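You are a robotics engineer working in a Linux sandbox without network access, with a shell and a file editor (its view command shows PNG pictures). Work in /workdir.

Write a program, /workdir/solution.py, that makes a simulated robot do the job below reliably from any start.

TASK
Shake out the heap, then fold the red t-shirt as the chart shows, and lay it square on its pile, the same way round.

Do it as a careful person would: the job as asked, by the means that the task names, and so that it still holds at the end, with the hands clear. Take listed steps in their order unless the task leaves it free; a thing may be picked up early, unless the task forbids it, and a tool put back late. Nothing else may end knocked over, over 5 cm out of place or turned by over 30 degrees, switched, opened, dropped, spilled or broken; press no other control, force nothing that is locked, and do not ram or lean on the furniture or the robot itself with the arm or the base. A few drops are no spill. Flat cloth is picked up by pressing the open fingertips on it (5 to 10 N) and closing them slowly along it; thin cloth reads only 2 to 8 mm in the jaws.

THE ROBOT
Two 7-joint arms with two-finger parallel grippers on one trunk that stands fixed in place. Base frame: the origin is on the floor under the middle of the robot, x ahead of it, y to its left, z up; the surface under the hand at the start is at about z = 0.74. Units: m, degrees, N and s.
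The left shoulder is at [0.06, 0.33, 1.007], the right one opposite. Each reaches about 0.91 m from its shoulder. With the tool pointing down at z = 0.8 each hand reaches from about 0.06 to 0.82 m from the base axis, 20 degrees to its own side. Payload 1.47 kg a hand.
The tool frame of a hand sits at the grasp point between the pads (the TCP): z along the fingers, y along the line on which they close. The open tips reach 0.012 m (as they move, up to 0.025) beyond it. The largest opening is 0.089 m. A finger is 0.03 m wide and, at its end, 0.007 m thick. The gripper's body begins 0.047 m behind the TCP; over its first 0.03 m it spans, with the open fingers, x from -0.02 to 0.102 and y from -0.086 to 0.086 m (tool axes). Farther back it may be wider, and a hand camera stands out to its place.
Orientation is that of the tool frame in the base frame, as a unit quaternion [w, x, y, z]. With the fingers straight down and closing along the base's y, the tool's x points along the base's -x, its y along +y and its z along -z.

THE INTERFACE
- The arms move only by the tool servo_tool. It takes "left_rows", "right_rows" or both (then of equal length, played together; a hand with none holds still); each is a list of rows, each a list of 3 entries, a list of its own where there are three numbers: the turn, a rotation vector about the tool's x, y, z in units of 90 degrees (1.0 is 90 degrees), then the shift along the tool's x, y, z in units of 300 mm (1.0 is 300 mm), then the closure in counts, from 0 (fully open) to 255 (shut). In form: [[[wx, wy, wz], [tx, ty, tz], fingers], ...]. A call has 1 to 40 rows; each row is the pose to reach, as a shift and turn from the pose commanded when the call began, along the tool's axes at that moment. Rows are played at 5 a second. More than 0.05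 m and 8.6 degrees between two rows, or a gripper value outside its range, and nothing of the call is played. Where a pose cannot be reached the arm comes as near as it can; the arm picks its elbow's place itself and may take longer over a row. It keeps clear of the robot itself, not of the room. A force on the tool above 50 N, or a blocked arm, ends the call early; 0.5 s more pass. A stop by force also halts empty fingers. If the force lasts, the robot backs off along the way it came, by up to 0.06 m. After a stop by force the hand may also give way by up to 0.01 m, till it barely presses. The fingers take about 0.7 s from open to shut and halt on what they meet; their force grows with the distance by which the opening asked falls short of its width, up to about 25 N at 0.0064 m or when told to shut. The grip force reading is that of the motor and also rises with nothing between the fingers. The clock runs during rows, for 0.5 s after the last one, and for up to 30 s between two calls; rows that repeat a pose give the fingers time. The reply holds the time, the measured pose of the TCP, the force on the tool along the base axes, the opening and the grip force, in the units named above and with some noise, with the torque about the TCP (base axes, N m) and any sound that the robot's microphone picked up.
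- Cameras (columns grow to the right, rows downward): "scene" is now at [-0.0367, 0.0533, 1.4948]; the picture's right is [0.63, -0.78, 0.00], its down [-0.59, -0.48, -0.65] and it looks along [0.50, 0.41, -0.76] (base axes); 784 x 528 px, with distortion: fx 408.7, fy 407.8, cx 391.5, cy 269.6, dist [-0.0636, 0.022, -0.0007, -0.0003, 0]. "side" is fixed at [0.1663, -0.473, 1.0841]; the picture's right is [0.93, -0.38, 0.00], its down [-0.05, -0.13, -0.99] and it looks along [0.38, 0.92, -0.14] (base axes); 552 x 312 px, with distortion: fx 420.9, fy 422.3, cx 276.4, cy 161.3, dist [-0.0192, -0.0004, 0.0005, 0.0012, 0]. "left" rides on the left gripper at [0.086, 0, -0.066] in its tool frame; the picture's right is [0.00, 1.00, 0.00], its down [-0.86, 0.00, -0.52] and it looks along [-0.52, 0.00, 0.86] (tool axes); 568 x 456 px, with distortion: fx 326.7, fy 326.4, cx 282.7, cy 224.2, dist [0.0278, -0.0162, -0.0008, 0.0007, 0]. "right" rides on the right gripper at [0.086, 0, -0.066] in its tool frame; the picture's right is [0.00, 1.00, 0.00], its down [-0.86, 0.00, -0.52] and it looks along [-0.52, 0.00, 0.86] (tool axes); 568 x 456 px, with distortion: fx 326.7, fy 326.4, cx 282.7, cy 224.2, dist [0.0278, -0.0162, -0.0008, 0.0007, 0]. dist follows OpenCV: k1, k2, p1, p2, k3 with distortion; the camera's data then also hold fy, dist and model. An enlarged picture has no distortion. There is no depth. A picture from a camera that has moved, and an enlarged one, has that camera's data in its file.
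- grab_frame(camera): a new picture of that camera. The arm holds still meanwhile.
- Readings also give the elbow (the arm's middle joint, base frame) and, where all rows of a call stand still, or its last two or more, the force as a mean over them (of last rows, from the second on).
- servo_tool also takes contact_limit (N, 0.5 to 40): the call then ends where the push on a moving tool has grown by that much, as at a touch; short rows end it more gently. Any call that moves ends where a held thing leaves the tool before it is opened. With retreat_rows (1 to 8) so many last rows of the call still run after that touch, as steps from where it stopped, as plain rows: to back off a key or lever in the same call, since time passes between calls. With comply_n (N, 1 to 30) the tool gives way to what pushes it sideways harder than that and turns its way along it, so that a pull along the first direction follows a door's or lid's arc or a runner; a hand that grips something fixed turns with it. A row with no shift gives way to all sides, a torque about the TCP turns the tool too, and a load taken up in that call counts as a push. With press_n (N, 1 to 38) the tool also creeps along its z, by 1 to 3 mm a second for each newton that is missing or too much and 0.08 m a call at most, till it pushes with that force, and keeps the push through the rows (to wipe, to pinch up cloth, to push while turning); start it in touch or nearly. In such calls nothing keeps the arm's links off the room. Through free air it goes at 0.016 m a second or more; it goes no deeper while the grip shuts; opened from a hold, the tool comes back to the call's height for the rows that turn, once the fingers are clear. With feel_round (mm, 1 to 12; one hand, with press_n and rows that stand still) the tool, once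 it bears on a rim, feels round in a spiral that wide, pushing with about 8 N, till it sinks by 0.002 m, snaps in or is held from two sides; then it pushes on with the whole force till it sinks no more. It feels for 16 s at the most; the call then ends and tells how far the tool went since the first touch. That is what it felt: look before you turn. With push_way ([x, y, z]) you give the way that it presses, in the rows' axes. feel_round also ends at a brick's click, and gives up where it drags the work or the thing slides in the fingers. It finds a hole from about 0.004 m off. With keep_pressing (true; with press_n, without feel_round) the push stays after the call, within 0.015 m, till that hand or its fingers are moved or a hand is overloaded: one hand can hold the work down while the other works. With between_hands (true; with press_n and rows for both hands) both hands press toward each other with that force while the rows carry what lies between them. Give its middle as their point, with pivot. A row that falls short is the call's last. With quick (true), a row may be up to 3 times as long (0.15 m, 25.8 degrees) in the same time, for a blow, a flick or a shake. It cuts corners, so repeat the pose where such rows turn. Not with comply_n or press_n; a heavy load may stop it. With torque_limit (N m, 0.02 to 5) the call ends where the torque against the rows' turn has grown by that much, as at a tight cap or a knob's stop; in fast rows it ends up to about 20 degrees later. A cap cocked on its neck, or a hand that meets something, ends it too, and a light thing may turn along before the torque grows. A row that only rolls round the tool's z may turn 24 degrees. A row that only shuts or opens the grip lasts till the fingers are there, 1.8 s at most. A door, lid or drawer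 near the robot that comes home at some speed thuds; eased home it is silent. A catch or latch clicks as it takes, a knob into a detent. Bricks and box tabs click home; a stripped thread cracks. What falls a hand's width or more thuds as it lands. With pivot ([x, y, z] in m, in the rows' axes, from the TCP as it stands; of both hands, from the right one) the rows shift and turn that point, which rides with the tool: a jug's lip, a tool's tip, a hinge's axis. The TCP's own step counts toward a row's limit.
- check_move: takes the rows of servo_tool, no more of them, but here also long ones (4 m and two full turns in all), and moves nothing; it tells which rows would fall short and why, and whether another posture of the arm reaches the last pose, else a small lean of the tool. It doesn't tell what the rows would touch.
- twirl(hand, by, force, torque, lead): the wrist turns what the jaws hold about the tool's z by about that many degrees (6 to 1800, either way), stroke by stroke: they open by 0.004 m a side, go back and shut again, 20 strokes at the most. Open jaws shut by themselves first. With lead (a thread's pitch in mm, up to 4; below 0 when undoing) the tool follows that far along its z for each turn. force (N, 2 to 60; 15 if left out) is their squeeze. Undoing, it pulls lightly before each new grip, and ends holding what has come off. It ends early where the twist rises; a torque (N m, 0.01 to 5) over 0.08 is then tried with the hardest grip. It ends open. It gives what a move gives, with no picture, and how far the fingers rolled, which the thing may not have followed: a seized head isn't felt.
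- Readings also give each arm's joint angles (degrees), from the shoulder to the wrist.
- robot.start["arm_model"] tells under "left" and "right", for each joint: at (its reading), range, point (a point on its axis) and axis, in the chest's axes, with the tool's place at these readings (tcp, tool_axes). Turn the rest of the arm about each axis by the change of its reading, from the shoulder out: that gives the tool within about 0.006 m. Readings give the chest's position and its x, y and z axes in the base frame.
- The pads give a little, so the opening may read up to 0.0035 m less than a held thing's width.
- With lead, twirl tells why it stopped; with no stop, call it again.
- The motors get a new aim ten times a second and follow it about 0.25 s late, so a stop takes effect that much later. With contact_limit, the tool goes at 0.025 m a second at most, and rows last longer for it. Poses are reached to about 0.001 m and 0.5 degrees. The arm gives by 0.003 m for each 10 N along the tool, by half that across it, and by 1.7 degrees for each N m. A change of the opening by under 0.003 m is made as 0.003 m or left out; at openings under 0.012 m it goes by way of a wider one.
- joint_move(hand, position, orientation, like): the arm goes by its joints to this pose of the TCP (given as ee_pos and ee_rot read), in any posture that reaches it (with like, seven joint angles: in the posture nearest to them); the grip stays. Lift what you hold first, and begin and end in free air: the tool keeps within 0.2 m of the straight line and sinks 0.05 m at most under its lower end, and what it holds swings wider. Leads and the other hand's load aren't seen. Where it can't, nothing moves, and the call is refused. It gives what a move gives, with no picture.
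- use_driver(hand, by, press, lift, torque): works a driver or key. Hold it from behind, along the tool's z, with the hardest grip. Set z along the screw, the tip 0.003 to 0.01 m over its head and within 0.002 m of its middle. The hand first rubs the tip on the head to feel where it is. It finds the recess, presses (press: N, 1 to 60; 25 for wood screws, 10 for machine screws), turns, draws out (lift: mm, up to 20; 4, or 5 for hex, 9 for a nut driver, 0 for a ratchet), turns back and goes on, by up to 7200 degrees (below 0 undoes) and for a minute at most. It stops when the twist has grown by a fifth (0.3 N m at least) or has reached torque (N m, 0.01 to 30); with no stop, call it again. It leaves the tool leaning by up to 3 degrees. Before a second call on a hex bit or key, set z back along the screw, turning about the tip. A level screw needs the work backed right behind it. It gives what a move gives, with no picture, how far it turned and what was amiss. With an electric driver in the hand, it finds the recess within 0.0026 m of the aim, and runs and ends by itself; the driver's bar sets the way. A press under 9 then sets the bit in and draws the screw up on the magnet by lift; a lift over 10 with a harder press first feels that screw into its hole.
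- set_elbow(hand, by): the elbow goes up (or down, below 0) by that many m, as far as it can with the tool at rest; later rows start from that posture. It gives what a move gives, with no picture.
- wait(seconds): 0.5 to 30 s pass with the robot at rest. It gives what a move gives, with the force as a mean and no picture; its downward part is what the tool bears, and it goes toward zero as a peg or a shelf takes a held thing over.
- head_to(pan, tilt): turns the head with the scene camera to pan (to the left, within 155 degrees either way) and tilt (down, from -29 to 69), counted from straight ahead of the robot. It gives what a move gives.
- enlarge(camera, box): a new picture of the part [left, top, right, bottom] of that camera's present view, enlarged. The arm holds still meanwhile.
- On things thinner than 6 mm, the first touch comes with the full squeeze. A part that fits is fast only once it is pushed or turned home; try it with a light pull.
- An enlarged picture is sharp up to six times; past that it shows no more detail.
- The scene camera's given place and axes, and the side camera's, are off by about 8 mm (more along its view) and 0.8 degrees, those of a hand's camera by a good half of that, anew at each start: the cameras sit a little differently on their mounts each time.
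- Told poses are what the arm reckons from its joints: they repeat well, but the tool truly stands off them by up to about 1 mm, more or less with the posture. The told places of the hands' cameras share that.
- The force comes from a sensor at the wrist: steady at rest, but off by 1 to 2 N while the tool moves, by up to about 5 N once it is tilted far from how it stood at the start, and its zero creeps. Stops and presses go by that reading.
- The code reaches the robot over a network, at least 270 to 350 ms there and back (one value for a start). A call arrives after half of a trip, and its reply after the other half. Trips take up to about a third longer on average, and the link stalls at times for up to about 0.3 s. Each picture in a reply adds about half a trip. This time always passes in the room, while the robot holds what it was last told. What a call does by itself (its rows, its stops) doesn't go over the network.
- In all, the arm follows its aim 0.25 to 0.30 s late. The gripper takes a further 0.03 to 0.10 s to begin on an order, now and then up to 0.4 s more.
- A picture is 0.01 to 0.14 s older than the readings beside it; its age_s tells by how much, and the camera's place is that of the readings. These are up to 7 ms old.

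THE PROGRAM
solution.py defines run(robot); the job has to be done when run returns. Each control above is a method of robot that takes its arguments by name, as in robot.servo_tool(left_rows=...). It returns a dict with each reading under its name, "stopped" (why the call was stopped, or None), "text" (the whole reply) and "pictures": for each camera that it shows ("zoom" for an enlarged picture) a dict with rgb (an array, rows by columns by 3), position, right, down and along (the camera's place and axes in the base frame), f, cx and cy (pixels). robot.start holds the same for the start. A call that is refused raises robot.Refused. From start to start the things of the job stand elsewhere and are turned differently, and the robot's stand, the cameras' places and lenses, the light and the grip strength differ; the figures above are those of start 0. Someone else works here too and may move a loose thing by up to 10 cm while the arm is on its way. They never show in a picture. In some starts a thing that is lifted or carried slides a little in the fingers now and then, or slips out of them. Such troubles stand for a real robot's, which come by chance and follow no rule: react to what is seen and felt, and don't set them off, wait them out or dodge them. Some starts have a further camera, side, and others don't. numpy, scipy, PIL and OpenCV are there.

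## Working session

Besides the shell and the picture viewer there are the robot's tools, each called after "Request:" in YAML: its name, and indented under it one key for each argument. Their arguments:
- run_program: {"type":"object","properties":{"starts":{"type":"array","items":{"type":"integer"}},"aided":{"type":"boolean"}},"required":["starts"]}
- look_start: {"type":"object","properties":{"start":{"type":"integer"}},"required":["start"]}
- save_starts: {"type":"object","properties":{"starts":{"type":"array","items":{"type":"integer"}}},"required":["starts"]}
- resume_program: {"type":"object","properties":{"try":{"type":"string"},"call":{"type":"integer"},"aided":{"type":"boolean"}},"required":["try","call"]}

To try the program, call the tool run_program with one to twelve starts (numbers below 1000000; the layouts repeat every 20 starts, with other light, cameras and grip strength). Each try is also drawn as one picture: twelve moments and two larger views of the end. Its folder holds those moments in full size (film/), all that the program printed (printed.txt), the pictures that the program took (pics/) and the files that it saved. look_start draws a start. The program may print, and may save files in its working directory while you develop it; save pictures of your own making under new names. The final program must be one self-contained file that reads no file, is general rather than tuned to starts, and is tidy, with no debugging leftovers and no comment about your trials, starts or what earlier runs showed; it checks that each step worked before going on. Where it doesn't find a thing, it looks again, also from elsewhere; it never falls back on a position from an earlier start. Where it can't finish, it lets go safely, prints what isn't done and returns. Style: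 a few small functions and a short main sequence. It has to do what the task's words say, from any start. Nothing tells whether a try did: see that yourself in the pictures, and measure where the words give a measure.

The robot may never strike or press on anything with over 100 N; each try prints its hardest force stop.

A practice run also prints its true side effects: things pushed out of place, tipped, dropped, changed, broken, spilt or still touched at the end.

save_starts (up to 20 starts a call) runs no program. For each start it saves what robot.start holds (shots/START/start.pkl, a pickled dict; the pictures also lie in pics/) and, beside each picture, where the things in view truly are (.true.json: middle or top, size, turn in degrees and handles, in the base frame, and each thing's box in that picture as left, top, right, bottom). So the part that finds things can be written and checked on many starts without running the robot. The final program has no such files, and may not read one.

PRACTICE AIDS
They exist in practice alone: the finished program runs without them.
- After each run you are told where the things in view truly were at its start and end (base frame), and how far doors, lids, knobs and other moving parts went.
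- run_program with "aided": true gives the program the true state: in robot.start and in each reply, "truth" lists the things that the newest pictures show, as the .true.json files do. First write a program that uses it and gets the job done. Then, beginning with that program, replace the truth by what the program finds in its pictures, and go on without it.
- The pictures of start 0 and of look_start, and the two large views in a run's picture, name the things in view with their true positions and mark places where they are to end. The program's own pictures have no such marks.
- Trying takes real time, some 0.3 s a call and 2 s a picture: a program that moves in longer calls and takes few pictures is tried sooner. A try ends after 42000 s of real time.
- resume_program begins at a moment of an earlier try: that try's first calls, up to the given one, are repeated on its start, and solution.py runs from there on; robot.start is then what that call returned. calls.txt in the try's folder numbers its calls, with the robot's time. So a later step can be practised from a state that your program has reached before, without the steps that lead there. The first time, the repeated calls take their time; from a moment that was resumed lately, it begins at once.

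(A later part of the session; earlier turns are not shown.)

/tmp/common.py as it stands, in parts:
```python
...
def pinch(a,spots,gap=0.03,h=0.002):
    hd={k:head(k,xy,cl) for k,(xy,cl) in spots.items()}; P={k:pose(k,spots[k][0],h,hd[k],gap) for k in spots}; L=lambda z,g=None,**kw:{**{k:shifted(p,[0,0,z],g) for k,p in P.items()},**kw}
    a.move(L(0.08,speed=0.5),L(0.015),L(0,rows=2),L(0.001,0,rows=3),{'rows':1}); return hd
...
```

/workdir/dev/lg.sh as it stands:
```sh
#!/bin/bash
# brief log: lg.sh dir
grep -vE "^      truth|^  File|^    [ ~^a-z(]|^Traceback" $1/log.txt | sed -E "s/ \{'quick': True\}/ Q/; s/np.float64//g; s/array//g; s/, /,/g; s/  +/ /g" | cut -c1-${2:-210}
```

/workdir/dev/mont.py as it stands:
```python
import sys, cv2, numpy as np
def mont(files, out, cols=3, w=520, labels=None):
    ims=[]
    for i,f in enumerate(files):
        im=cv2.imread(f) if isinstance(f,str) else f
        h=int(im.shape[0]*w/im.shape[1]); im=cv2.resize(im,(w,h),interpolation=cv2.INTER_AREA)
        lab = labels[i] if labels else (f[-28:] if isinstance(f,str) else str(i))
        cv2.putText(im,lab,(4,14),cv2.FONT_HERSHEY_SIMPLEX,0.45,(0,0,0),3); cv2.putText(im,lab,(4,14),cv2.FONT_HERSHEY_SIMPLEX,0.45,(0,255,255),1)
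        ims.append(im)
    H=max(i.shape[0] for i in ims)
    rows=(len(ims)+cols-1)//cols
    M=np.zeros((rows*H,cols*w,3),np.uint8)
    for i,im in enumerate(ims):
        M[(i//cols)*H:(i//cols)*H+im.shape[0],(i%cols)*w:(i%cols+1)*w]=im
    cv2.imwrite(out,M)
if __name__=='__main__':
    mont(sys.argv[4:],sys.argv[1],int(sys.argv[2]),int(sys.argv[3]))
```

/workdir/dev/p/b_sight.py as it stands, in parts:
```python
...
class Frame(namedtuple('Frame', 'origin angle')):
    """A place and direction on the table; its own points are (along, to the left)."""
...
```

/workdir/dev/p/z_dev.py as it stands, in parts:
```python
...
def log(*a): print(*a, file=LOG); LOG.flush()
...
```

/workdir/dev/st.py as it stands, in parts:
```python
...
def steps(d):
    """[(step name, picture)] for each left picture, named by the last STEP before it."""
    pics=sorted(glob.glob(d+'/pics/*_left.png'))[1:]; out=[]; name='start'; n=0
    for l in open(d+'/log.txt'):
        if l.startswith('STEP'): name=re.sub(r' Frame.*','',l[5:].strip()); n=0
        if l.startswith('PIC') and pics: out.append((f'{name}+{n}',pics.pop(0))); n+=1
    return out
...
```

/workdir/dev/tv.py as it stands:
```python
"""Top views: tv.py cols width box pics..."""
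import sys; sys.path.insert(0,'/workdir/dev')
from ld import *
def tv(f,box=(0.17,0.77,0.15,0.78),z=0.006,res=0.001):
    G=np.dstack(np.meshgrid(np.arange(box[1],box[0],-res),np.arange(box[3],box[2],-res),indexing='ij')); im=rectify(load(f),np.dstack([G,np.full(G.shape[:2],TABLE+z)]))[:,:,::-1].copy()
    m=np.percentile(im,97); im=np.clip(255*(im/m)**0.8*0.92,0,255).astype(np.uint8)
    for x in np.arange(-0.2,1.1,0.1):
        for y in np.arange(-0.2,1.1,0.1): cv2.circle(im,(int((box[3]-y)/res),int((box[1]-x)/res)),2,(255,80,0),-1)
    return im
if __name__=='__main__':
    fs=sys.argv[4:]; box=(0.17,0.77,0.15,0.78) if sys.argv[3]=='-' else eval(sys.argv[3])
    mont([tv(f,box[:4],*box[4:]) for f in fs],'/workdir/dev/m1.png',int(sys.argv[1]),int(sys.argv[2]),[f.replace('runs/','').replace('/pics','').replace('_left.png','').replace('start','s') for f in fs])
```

View /workdir/dev/m1.png

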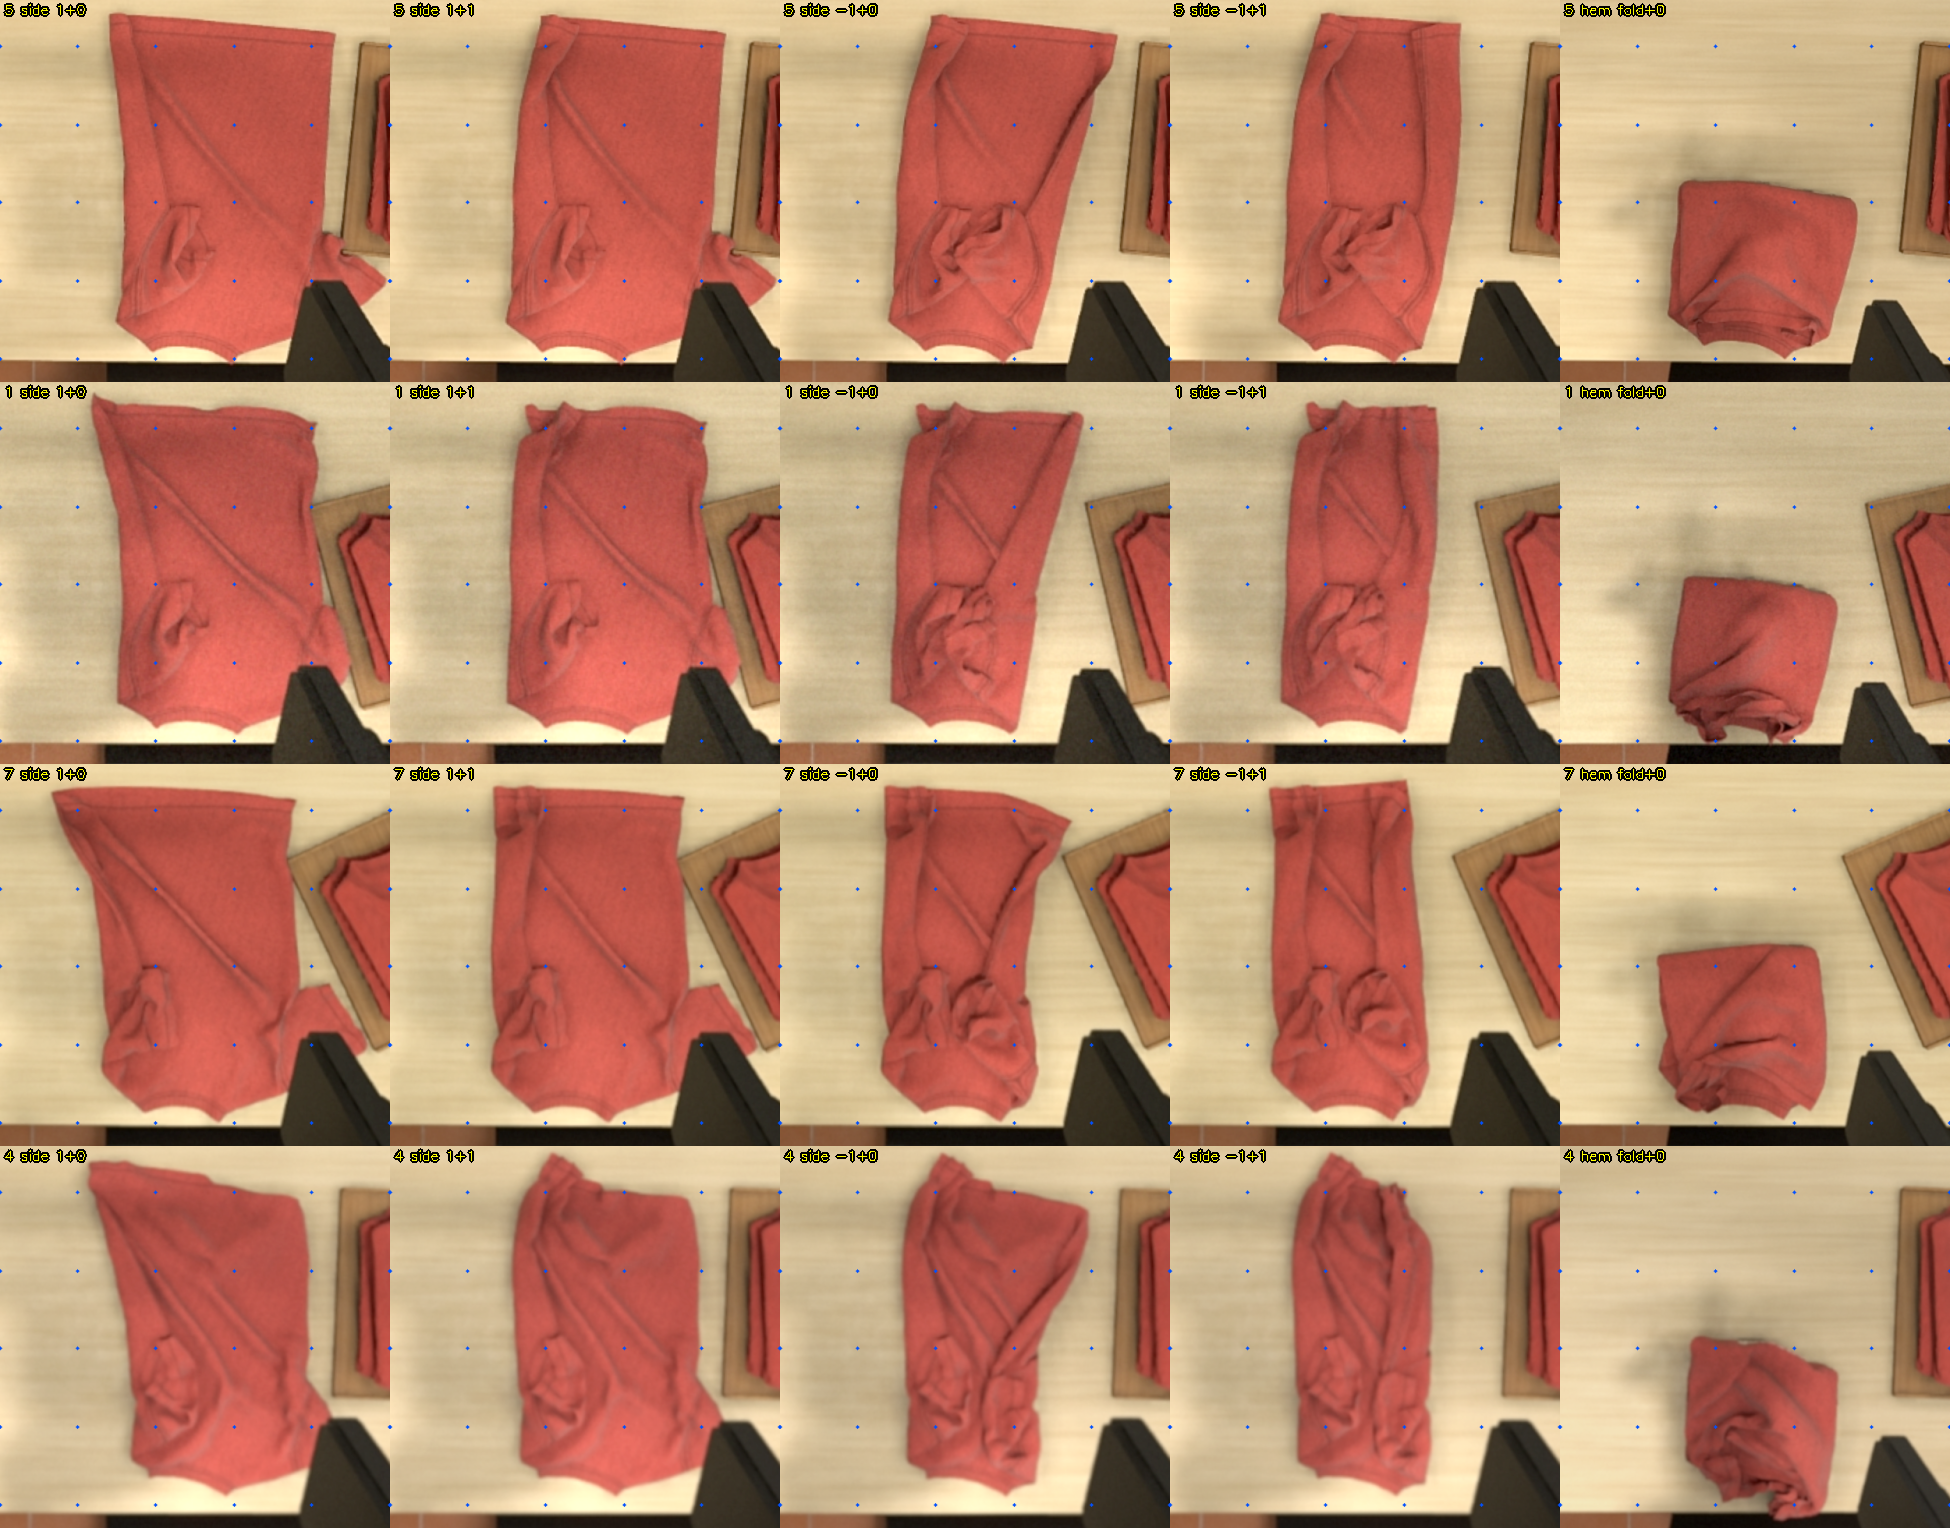

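```bash
cd /workdir; cat > dev/pin.py <<'E'
"""pin.py run: openings and forces at each pinch."""
import sys,glob,re
for d in sorted(glob.glob(f'/workdir/runs/{sys.argv[1]}_start*'),key=lambda d:int(d.split('start')[1])):
    prev={}; step=''; out=[]; L=open(d+'/log.txt').read().split('\n')
    for l in L:
        if l.startswith('STEP'): step=re.sub(r' Frame.*|,? ?swap| False|rue','',l[5:])
        if l.startswith(('MISSED','SETBACK')): out.append(l[:6])
        got=[]
        for h,f,o in re.findall(r"\|(\w) \[[^\]]*\] e\d+ F\[([^\]]*)\] o([\d.e-]+)",l):
            o=float(o)
            if o<0.015 and prev.get(h,0)>0.016 and step!='laid': got.append(f"{o*1000:.1f}/{float(f.split(',')[2]):.0f}")
            prev[h]=o
        if got: out.append(step+':'+'+'.join(got))
    print(d.split('start')[1],' '.join(out))
E
python3 dev/pin.py 010; python3 dev/st.py 010 "hem fold+0" 5 390 "(0.16,0.47,0.2,0.51,0.01)" 0,2,8,9,14; cp dev/m1.png /tmp/a.png; python3 dev/st.py 010 "end+0" 5 390 "(0.28,0.64,-0.12,0.24,0.065)" 5,4,1,7,0,2,8,14; python3 -c "
import cv2,numpy as np
cv2.imwrite('/workdir/dev/m1.png',np.vstack([cv2.imread('/tmp/a.png'),cv2.imread('/workdir/dev/m1.png')]))"
```

```text
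0 ends:4.7/9+3.9/4 hem:2.3/6+2.0/4 side 1:2.7/5 side 1:6.2/7 side -1:2.7/9 side -1:2.7/16 hem fold:5.9/6+5.1/7 turn:6.2/3+6.2/0
1 ends:5.2/8+2.3/4 hem:2.3/6+1.6/4 SETBAC hem:2.3/6+3.2/6 side 1:2.0/5 side 1:4.8/5 side -1:3.2/9 side -1:5.2/5 hem fold:4.4/5+3.2/3 turn:6.0/1+9.6/4
2 ends:4.8/8+2.1/4 hem:3.6/8+2.7/5 side 1:6.0/7 side 1:2.7/6 side -1:3.6/7 side -1:2.7/5 hem fold:5.1/5+3.9/4 turn:6.3/4+4.5/7
3 ends:2.8/6+2.4/4 hem:2.8/8+3.6/4 hem T:6.8/7+2.0/5 side 1:0.0/5 MISSED side 1:3.2/8 side 1:2.0/6 SETBAC
4 ends:3.2/7+2.3/4 hem:2.0/6+4.9/5 hem T:4.9/6+2.3/4 side 1:2.9/6 side 1:2.9/4 side -1:4.1/8 side -1:3.5/7 hem fold:3.5/3+4.9/6 turn:8.7/5+7.5/5
5 ends:3.2/6+3.2/4 hem:4.1/2+1.5/2 side 1:2.0/7 side 1:4.1/6 side -1:2.0/7 side -1:2.4/4 hem fold:5.2/5+2.0/4 turn:8.4/4+8.0/2
7 ends:3.6/10+3.2/5 hem:3.2/8+2.0/4 side 1:6.0/7 side 1:2.4/6 side -1:0.0/1 MISSED side -1:2.0/1 side -1:4.8/6 hem fold:7.2/5+2.4/6 turn:4.8/2+6.0/4
8 ends:2.8/8+2.8/4 hem:0.3/7+2.5/6 MISSED hem:3.9/8 hem T:2.8/10+1.7/4 side 1:1.7/5 side 1:4.8/4 side -1:3.6/5 side -1:3.9/4 hem fold:5.3/5+2.5/4 turn:7.3/4+5.9/7
9 ends:4.8/8+4.1/3 hem:4.4/5+3.7/4 side 1:5.2/7 side 1:4.8/5 side -1:5.6/25 side -1:4.8/5 hem fold:5.9/6+4.1/4 SETBAC
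11 ends:1.6/8+2.4/4 SETBAC SETBAC
13 ends:3.3/10+2.6/3 hem:1.3/6+2.0/5 side 1:5.6/7 side 1:5.6/5 side -1:3.3/10 side -1:0.0/10 MISSED side -1:0.7/10 SETBAC
14 ends:2.8/11+2.8/4 hem:2.8/6+2.4/5 side 1:4.4/6 side 1:4.8/5 side -1:5.6/7 side -1:2.8/5 hem fold:5.6/7+3.6/3 turn:7.2/4+5.2/8
```

View /workdir/dev/m1.png

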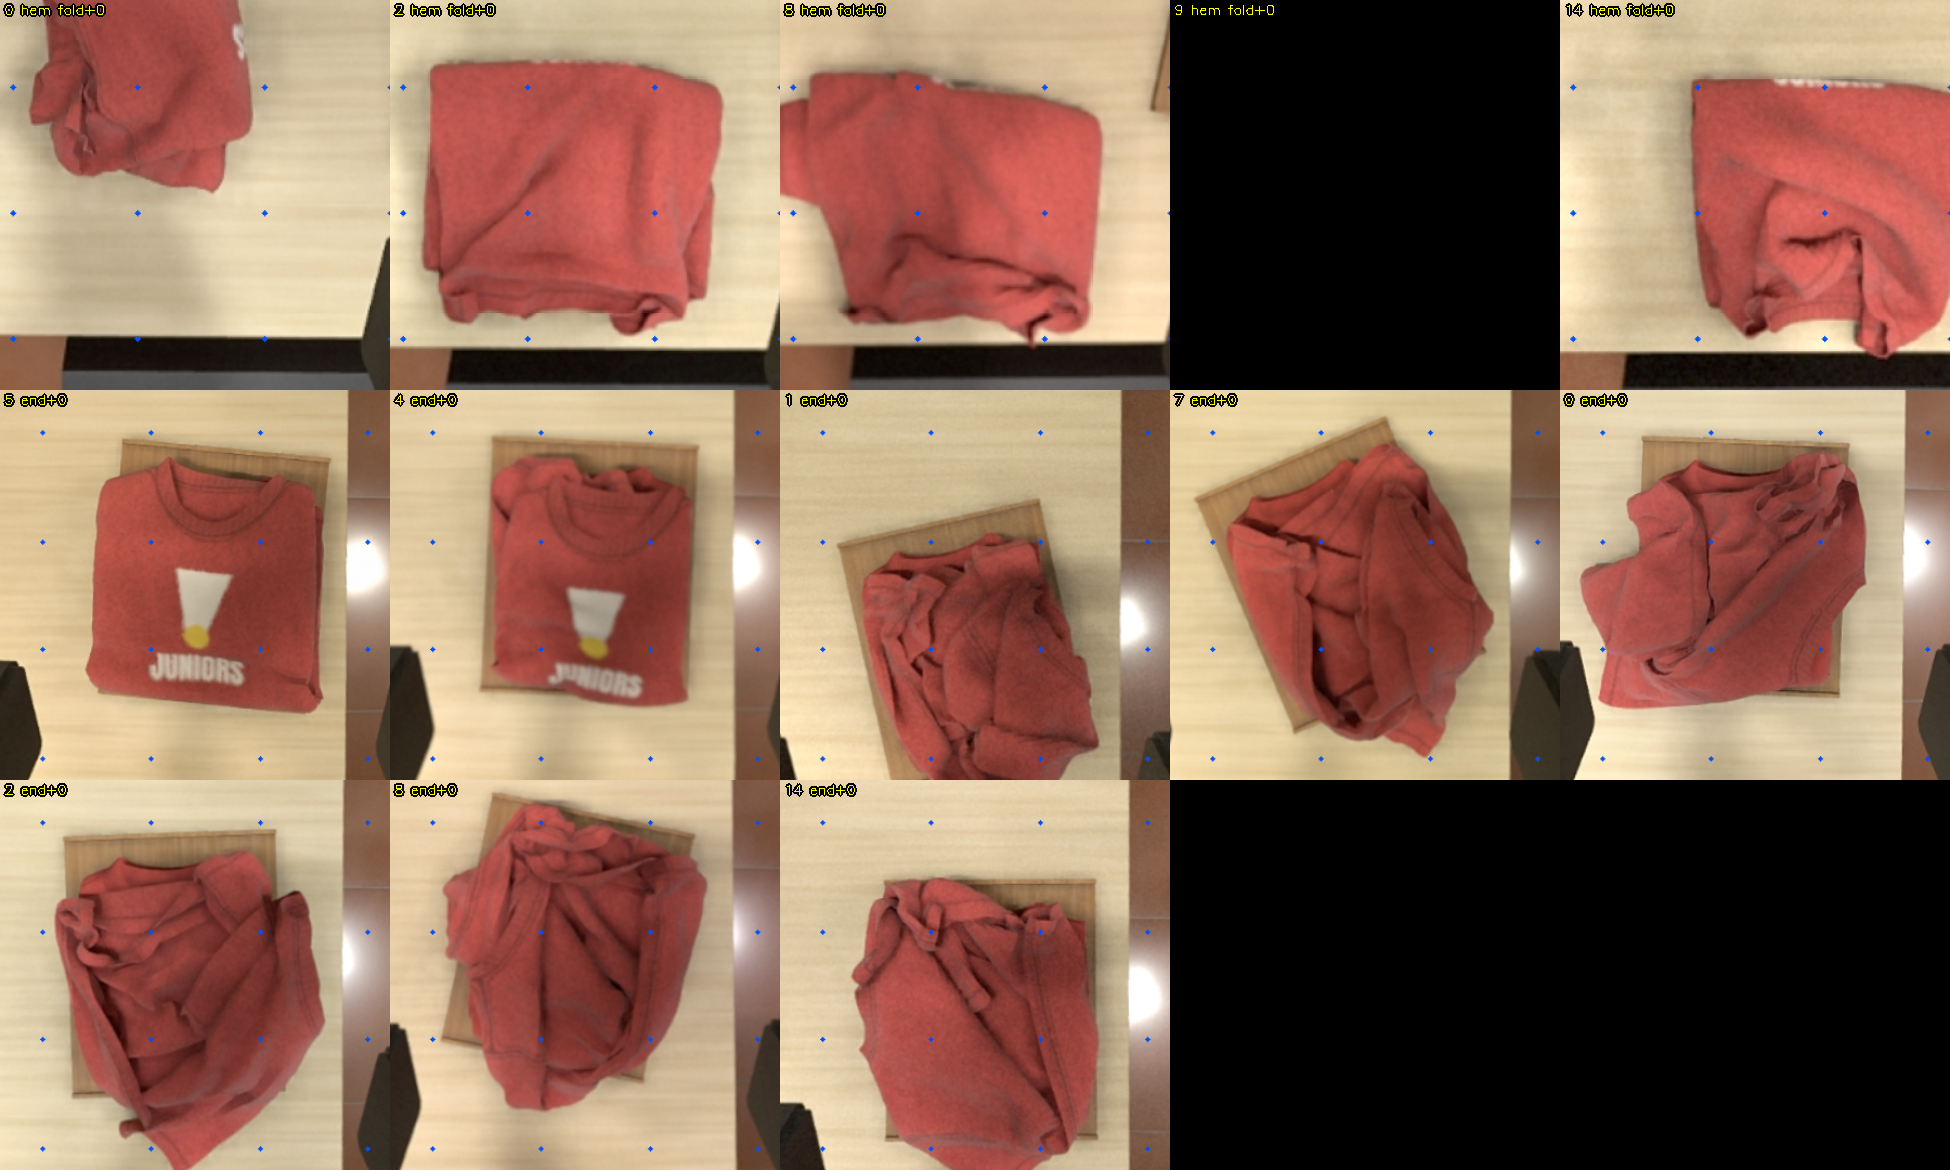

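```bash
cd /workdir; for s in 5 4; do dev/lg.sh runs/010_start$s 200 | grep -E "^pile|widths|spots|packet|fold_in|^place" | cut -c1-200; grep truth runs/010_start$s/log.txt | grep -oE "open [0-9.]+ top [0-9.]+" | tr '\n' ';'; echo; ls runs/010_start$s/pics/*png | tail -7 | tr '\n' ' '; done; python3 - <<'E'
import cv2,glob,sys
sys.path.insert(0,'/workdir/dev')
from mont import mont
ims=[]
for s in (5,4):
    sc=sorted(glob.glob(f'/workdir/runs/010_start{s}/pics/*_scene.png')); sd=sorted(glob.glob(f'/workdir/runs/010_start{s}/pics/*_side.png'))
    ims+=[cv2.imread(sc[-2])[150:470,380:780],cv2.imread(sc[-1])[230:470,420:720]]+[cv2.imread(f)[20:312,150:552] for f in sd[-3:]]
mont(ims,'/workdir/dev/m1.png',5,390)
E
```

```text
pile Pile(frame=Frame(origin=([0.457,0.041]),angle=(-4.6284332275390625)),size=([0.219,0.181]),height=(0.04364627580237135)) skew [-0.005 -0. ]
place Frame(origin=([0.235,0.45 ]),angle=-16.0) frame Frame(origin=([0.235,0.459]),angle=(-18.796768263908756)) missing 0.020396078054371138
fold_in [0.118 0.221] [0.128 0.221] flap 0.111
fold_in [0.402 0.135] ((0.40499999999999997),(0.15)) flap 0.04
 widths 1 [97,95,95,98,98,100,103,103,102,102,100,94,89,83] ends -0.007 0.429
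 widths -1 [128,134,224,236,181,151,152,150,150,149,149,149,148,148] ends -0.007 0.429
fold_in [ 0.118 -0.236] [ 0.128 -0.236] flap 0.126
fold_in [ 0.403 -0.149] ((0.407),(0.15)) flap 0.04
 widths 1 [107,107,105,106,106,111,111,109,110,108,104,99,93,85] ends -0.006 0.431
 widths -1 [78,84,91,93,97,101,102,102,101,101,99,96,92,90] ends -0.006 0.431
spots [([0.429,0.067]),([ 0.43 ,-0.066])]
spots [([0.214,0.081]),([ 0.209,-0.089])]
packet [ 0.002 -0.118] [0.219 0.111] held [ 0.067 -0.001] hang 0.17564674909086217
open 0.2 top 0.851;open 0.2 top 0.851;open 0.2 top 0.851;open 0.2 top 0.851;open 0.69 top 0.783;open 0.12 top 1.273;open 0.98 top 0.759;open 0.98 top 0.759;open 0.94 top 0.762;open 0.94 top 0.762;open 0.78 top 0.776;open 0.75 top 0.776;open 0.61 top 0.779;open 0.58 top 0.776;open 0.58 top 0.776;open 0.29 top 0.785;open 0.29 top 0.785;open 0.1 top 1.042;open 0.1 top 1.041;open 0.26 top 0.833;open 0.3 top 0.822;open 0.3 top 0.822;open 0.3 top 0.822;
runs/010_start5/pics/120_side.png runs/010_start5/pics/130_scene.png runs/010_start5/pics/131_side.png runs/010_start5/pics/133_side.png runs/010_start5/pics/136_left.png runs/010_start5/pics/138_scene.png runs/010_start5/pics/139_side.png pile Pile(frame=Frame(origin=([0.466,0.054]),angle=(-2.1326217651367188)),size=([0.22 ,0.182]),height=(0.03833326773167678)) skew [0.002 0.001]
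place Frame(origin=([0.235,0.45 ]),angle=-16.0) frame Frame(origin=([0.254,0.481]),angle=(-20.07777031935536)) missing 0.053366656256505336
fold_in [0.118 0.189] [0.128 0.189] flap 0.074
fold_in [0.383 0.154] ((0.38799999999999996),(0.15)) flap 0.034999999999999996
 widths 1 [54,74,72,72,76,78,82,82,85,85,83,77,65,47] ends 0.002 0.434
 widths -1 [140,164,182,168,146,150,150,150,149,151,147,141,31,0] ends 0.002 0.434
fold_in [ 0.118 -0.168] [ 0.128 -0.168] flap 0.05300000000000001
fold_in [ 0.346 -0.148] ((0.363),(0.15)) flap 0.034999999999999996
 widths 1 [56,78,76,74,80,80,82,82,85,85,83,77,67,49] ends 0.002 0.434
 widths -1 [82,88,88,82,88,88,88,88,87,89,83,59,53,0] ends 0.002 0.434
spots [([0.423,0.046]),([ 0.39 ,-0.028])]
spots [([0.196,0.049]),([ 0.164,-0.081])]
packet [-0.036 -0.108] [0.2 0.082] held [ 0.058 -0.003] hang 0.1762514871063015
open 0.2 top 0.851;open 0.2 top 0.851;open 0.2 top 0.851;open 0.2 top 0.851;open 0.69 top 0.772;open 0.15 top 1.27;open 0.39 top 0.789;open 0.16 top 1.282;open 0.78 top 0.778;open 0.78 top 0.778;open 0.78 top 0.775;open 0.78 top 0.775;open 0.65 top 0.775;open 0.61 top 0.775;open 0.5 top 0.791;open 0.45 top 0.79;open 0.45 top 0.79;open 0.25 top 0.814;open 0.25 top 0.814;open 0.11 top 1.044;open 0.11 top 1.044;open 0.21 top 0.838;open 0.26 top 0.831;open 0.26 top 0.831;open 0.26 top 0.831;
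runs/010_start4/pics/128_side.png runs/010_start4/pics/135_scene.png runs/010_start4/pics/136_side.png runs/010_start4/pics/138_side.png runs/010_start4/pics/141_left.png runs/010_start4/pics/142_scene.png runs/010_start4/pics/143_side.png 
```

View /workdir/dev/m1.png

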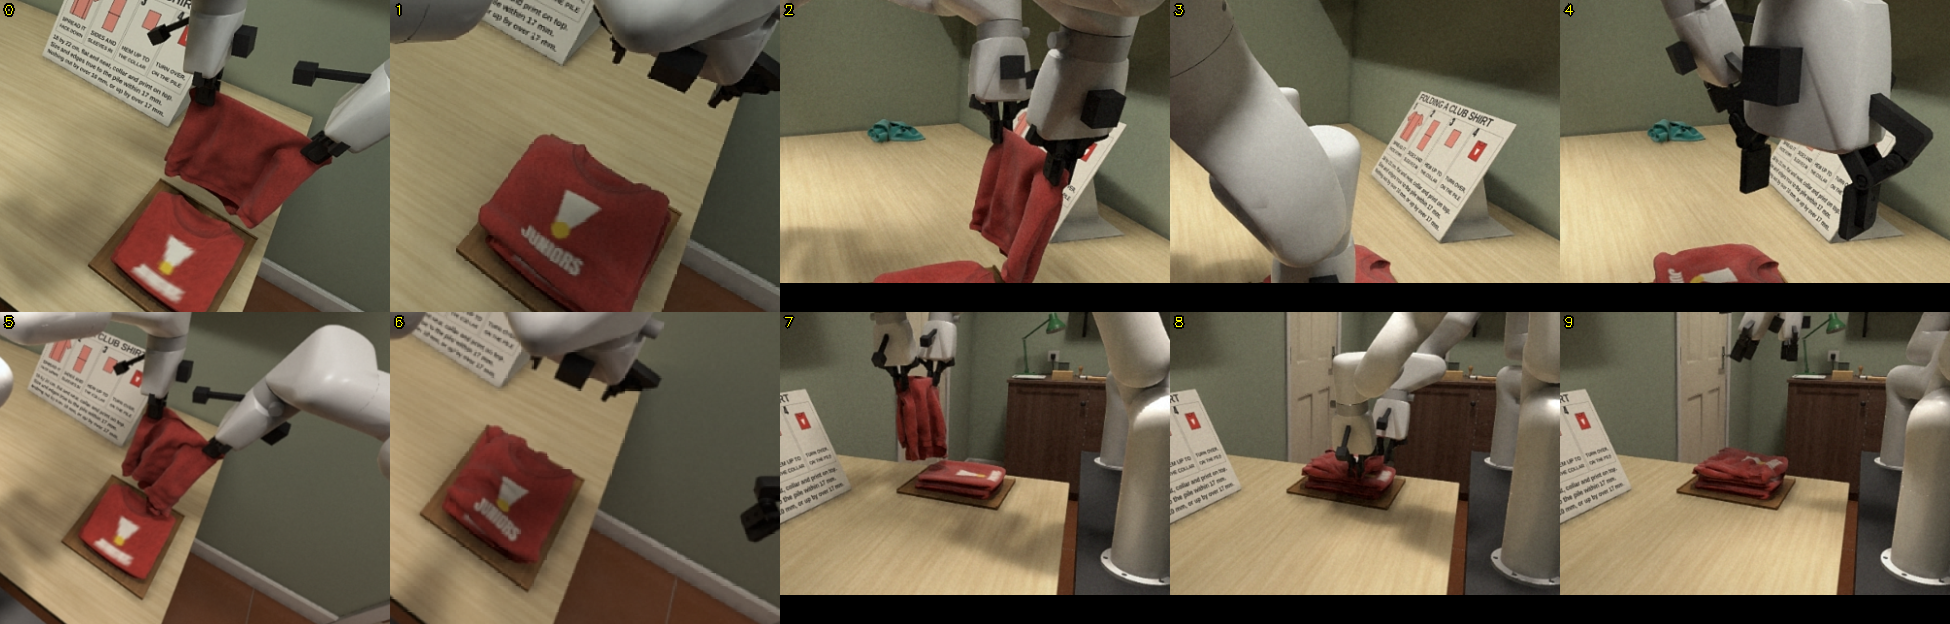

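```bash
cd /workdir; dev/lg.sh runs/010_start0 230 | sed -n '/STEP hem fold/,/STEP turn/p' | cut -c1-230;  dev/lg.sh runs/010_start11 230 | sed -n '/STEP ends/,/SETBACK/p' | tail -7| cut -c1-230; grep -h "jump" runs/010_start{0,4}/log.txt | head -12;  python3 - <<'E'
import cv2,glob,sys
sys.path.insert(0,'/workdir/dev')
from mont import mont
ims=[];labs=[]
for s in (13,3,5,1,0,14):
    sc=sorted(glob.glob(f'/workdir/runs/010_start{s}/pics/*_scene.png'))[1:]
    for f in sc[:2 if s in(3,1) else 1]: ims.append(cv2.imread(f)[0:400,170:620]); labs.append(f'{s} {f[-13:]}')
mont(ims,'/workdir/dev/m1.png',4,480,labs)
E
```

```text
STEP hem fold
spots [([0.323,0.057]),([ 0.334,-0.096])]
 t163.0 r1914 n11 Q |l [0.506 0.205 0.761] e0 F[0.1,-0.1,0.9] o0.0324 q[18,24,-5,116,9,52,13] |r [0.355 0.176 0.76 ] e2 F[-0.2,0.2,0.3] o0.032 q[36,35,29,107,-43,41,87]
 t164.8 r1953 n2 |l [0.507 0.204 0.749] e1 F[0.2,-0.1,2.8] o0.0324 q[18,25,-5,116,9,51,13] |r [0.356 0.179 0.752] e4 F[0.4,-0.9,5.9] o0.032 q[38,37,28,106,-44,40,88]
 t166.4 r1999 n4 |l [0.507 0.218 0.749] e4 F[0.5,-1.6,5.6] o0.0059 q[17,25,-5,118,9,50,11] |r [0.355 0.194 0.752] e5 F[0.5,-1.3,6.7] o0.0051 q[39,39,28,102,-43,42,87]
 t169.8 r2105 n12 |l [0.5 0.466 0.76 ] e1 F[0.4,0.0,2.0] o0.0047 q[-2,25,-15,116,6,53,-15] |r [0.349 0.439 0.762] e1 F[0.0,0.1,0.0] o0.0047 q[61,68,20,55,-52,34,99]
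 t172.6 r2163 n9 |l [0.507 0.496 0.886] e2 F[0.4,-0.3,0.9] o0.03 q[-4,16,-17,105,2,72,-16] |r [0.336 0.455 0.889] e1 F[0.0,0.2,0.4] o0.0296 q[64,61,23,48,-45,47,91]
 t175.4 r2171 n9 Q |l [0.39 0.42 1.134] e1 F[-0.4,0.7,0.5] o0.0885 q[-1,-47,-12,134,-4,68,-10] |r [ 0.401 -0.219 1.072] e2 F[0.1,0.0,0.2] o0.0889 q[-2,-24,16,120,6,83,-8]
PIC
STEP turn
 t36.3 r351 n1 |l [0.458 0.587 1.2 ] e1 F[0.1,-0.5,-0.4] o0.0012 q[-16,10,-21,62,4,109,-47] |r [0.381 0.212 1.205] e1 F[-0.1,0.1,0.2] o0.0024 q[52,20,11,56,-5,83,56]
 t37.4 r366 n1 |l [0.464 0.602 1.199] e1 F[0.3,-0.4,-0.8] o0.0012 q[-18,13,-22,58,5,110,-49] |r [0.377 0.198 1.204] e0 F[0.2,0.2,0.1] o0.0024 q[52,20,11,53,-4,88,56]
 t38.5 r384 n1 |l [0.466 0.617 1.2 ] e1 F[-0.2,-1.2,-0.2] o0.0012 q[-20,16,-22,53,7,112,-51] |r [0.374 0.184 1.204] e1 F[0.0,0.6,0.0] o0.0024 q[51,19,11,54,-4,90,55]
 t39.8 r403 n1 |l [0.468 0.625 1.199] e1 F[-0.1,-2.0,-0.1] o0.0012 q[-21,19,-22,50,7,113,-52] |r [0.373 0.175 1.203] e1 F[0.2,1.6,-0.1] o0.0028 q[51,20,11,52,-5,93,55]
 t41.6 r433 n9 Q |l [0.466 0.613 1.194] e6 F[0.9,-0.6,0.1] o0.0 q[-18,12,-22,61,5,106,-49] |r [0.374 0.181 1.215] e13 F[-3.5,-2.4,9.0] o0.0024 q[51,20,11,50,-5,92,55]
 STOP stopped in row 5 (left hand): the held thing left the tool; the commanded pose is now the measured one
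SETBACK stopped in row 5 (left hand): the held thing left the tool; the commanded pose is now the measured one
  jump right 3.6 [ 18. -24.  -0. 121.   0.  82.  -2.]
  jump left 7.3 [ -5. -33.  18. 103.   5.  84.  13.]
  jump right 3.4 [ 17. -23.   1. 121.   0.  83.  -2.]
  jump left 7.0 [ -5. -33.  18. 104.   5.  84.  13.]
  jump left 112.7 [ -5. -24. -14.  99.   2.  81. -18.]
```

View /workdir/dev/m1.png

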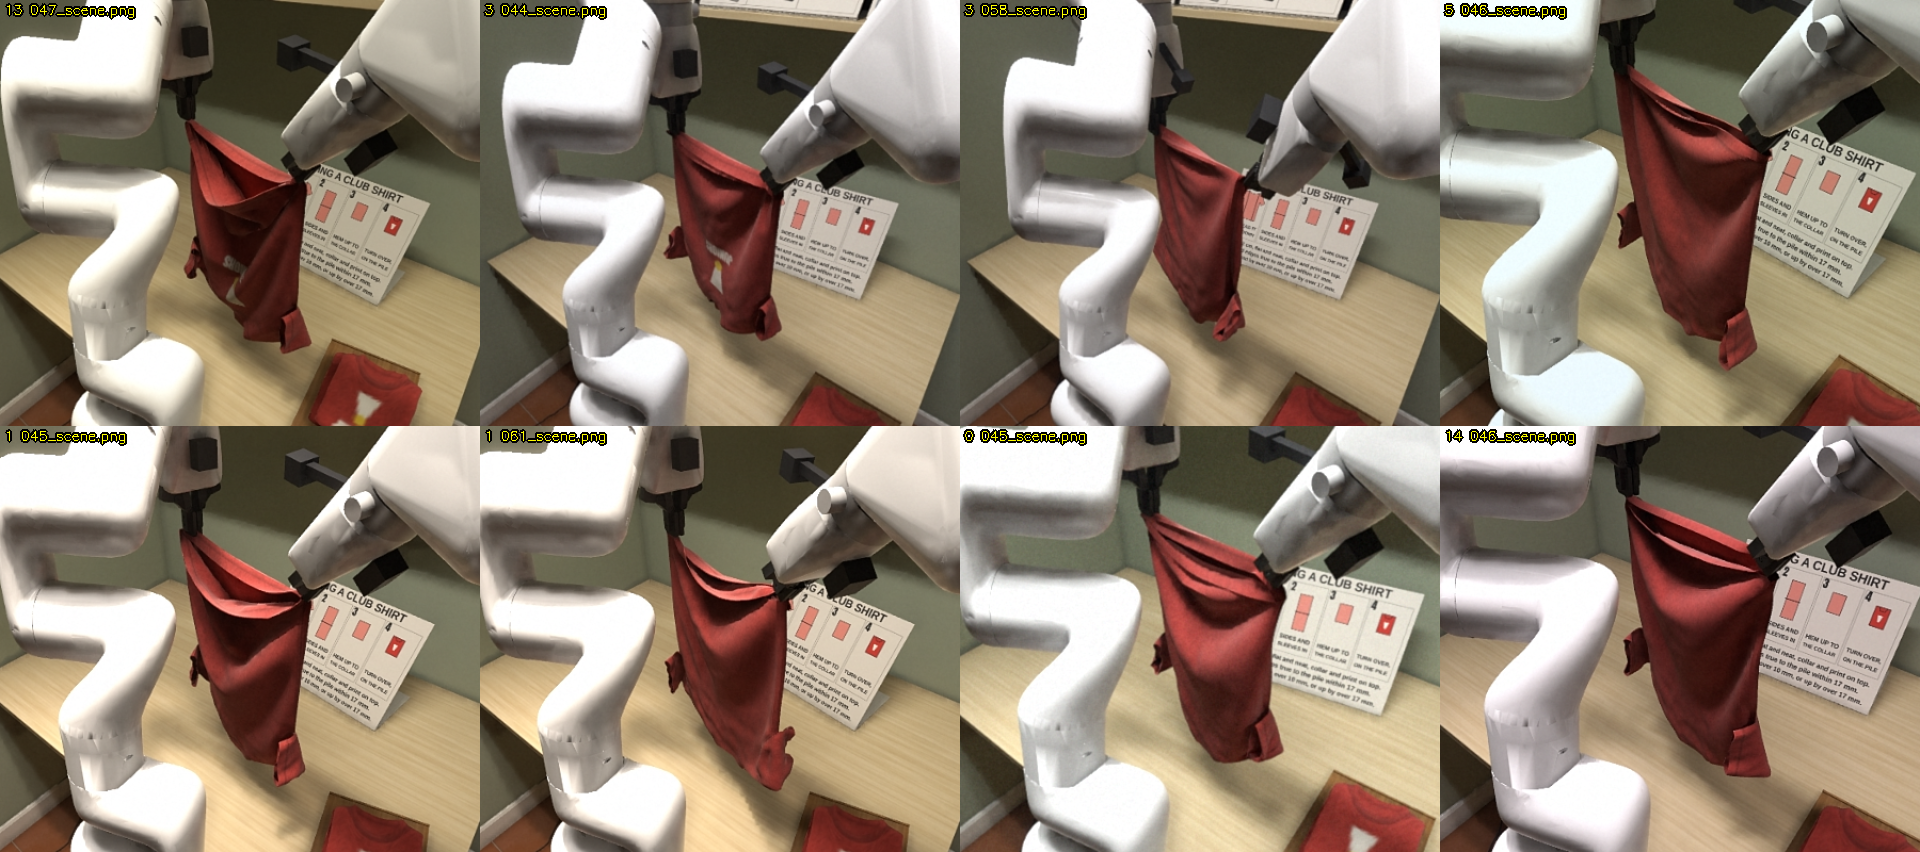

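```bash
cd /workdir; python3 - <<'E'
import sys; sys.path.insert(0,'/workdir/dev')
from st import *
ims=[];labs=[]
for s in (0,7,2,14,3):
    S=dict(steps(f'runs/010_start{s}'))
    ims+= [tv(S['start+3'],(0.30,0.58,0.29,0.57),0.01,0.0007), tv(S['ends+0'],(0.52,0.68,0.53,0.69),0.01,0.0004), tv(S['laid+0'],(0.32,0.48,0.55,0.71),0.01,0.0004)]; labs+=[f'{s} heap','cuff lay','hem lay']
ims=[ims[3*i+j] for j in range(3) for i in range(5)]; labs=[labs[3*i+j] for j in range(3) for i in range(5)]
mont(ims,'dev/m1.png',5,380,labs)
E
grep -A4 "STEP ends" runs/010_start{0,3}/log.txt | cut -c1-250 | grep -v "n2 "
```

```text
runs/010_start0/log.txt:STEP ends
runs/010_start0/log.txt-  t22.8 r60 n12 {'quick': True} |l [0.387 0.515 0.758] e1 F[0.2, 0.3, 0.6] o0.0351 q[-6, 4, -22, 149, 4, 27, -4] |r [0.495 0.341 0.765] e2 F[0.0, -0.1, 0.0] o0.0351 q[49, 64, 14, 59, -18, 34, 19]
--
runs/010_start3/log.txt:STEP ends
runs/010_start3/log.txt-  t23.9 r51 n12 {'quick': True} |l [0.387 0.51  0.758] e1 F[-0.2, -0.1, -0.3] o0.0348 q[-9, 4, -20, 149, 2, 28, -28] |r [0.495 0.334 0.764] e2 F[0.1, -0.6, -0.2] o0.0352 q[49, 63, 13, 60, -18, 35, 18]
runs/010_start3/log.txt-  t28.2 r157 n4  |l [0.388 0.493 0.744] e4 F[-0.4, 1.7, 6.3] o0.0028 q[-7, 5, -19, 151, 4, 24, -26] |r [0.485 0.346 0.749] e2 F[0.3, -1.0, 3.5] o0.0024 q[51, 65, 12, 59, -18, 32, 21]
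```

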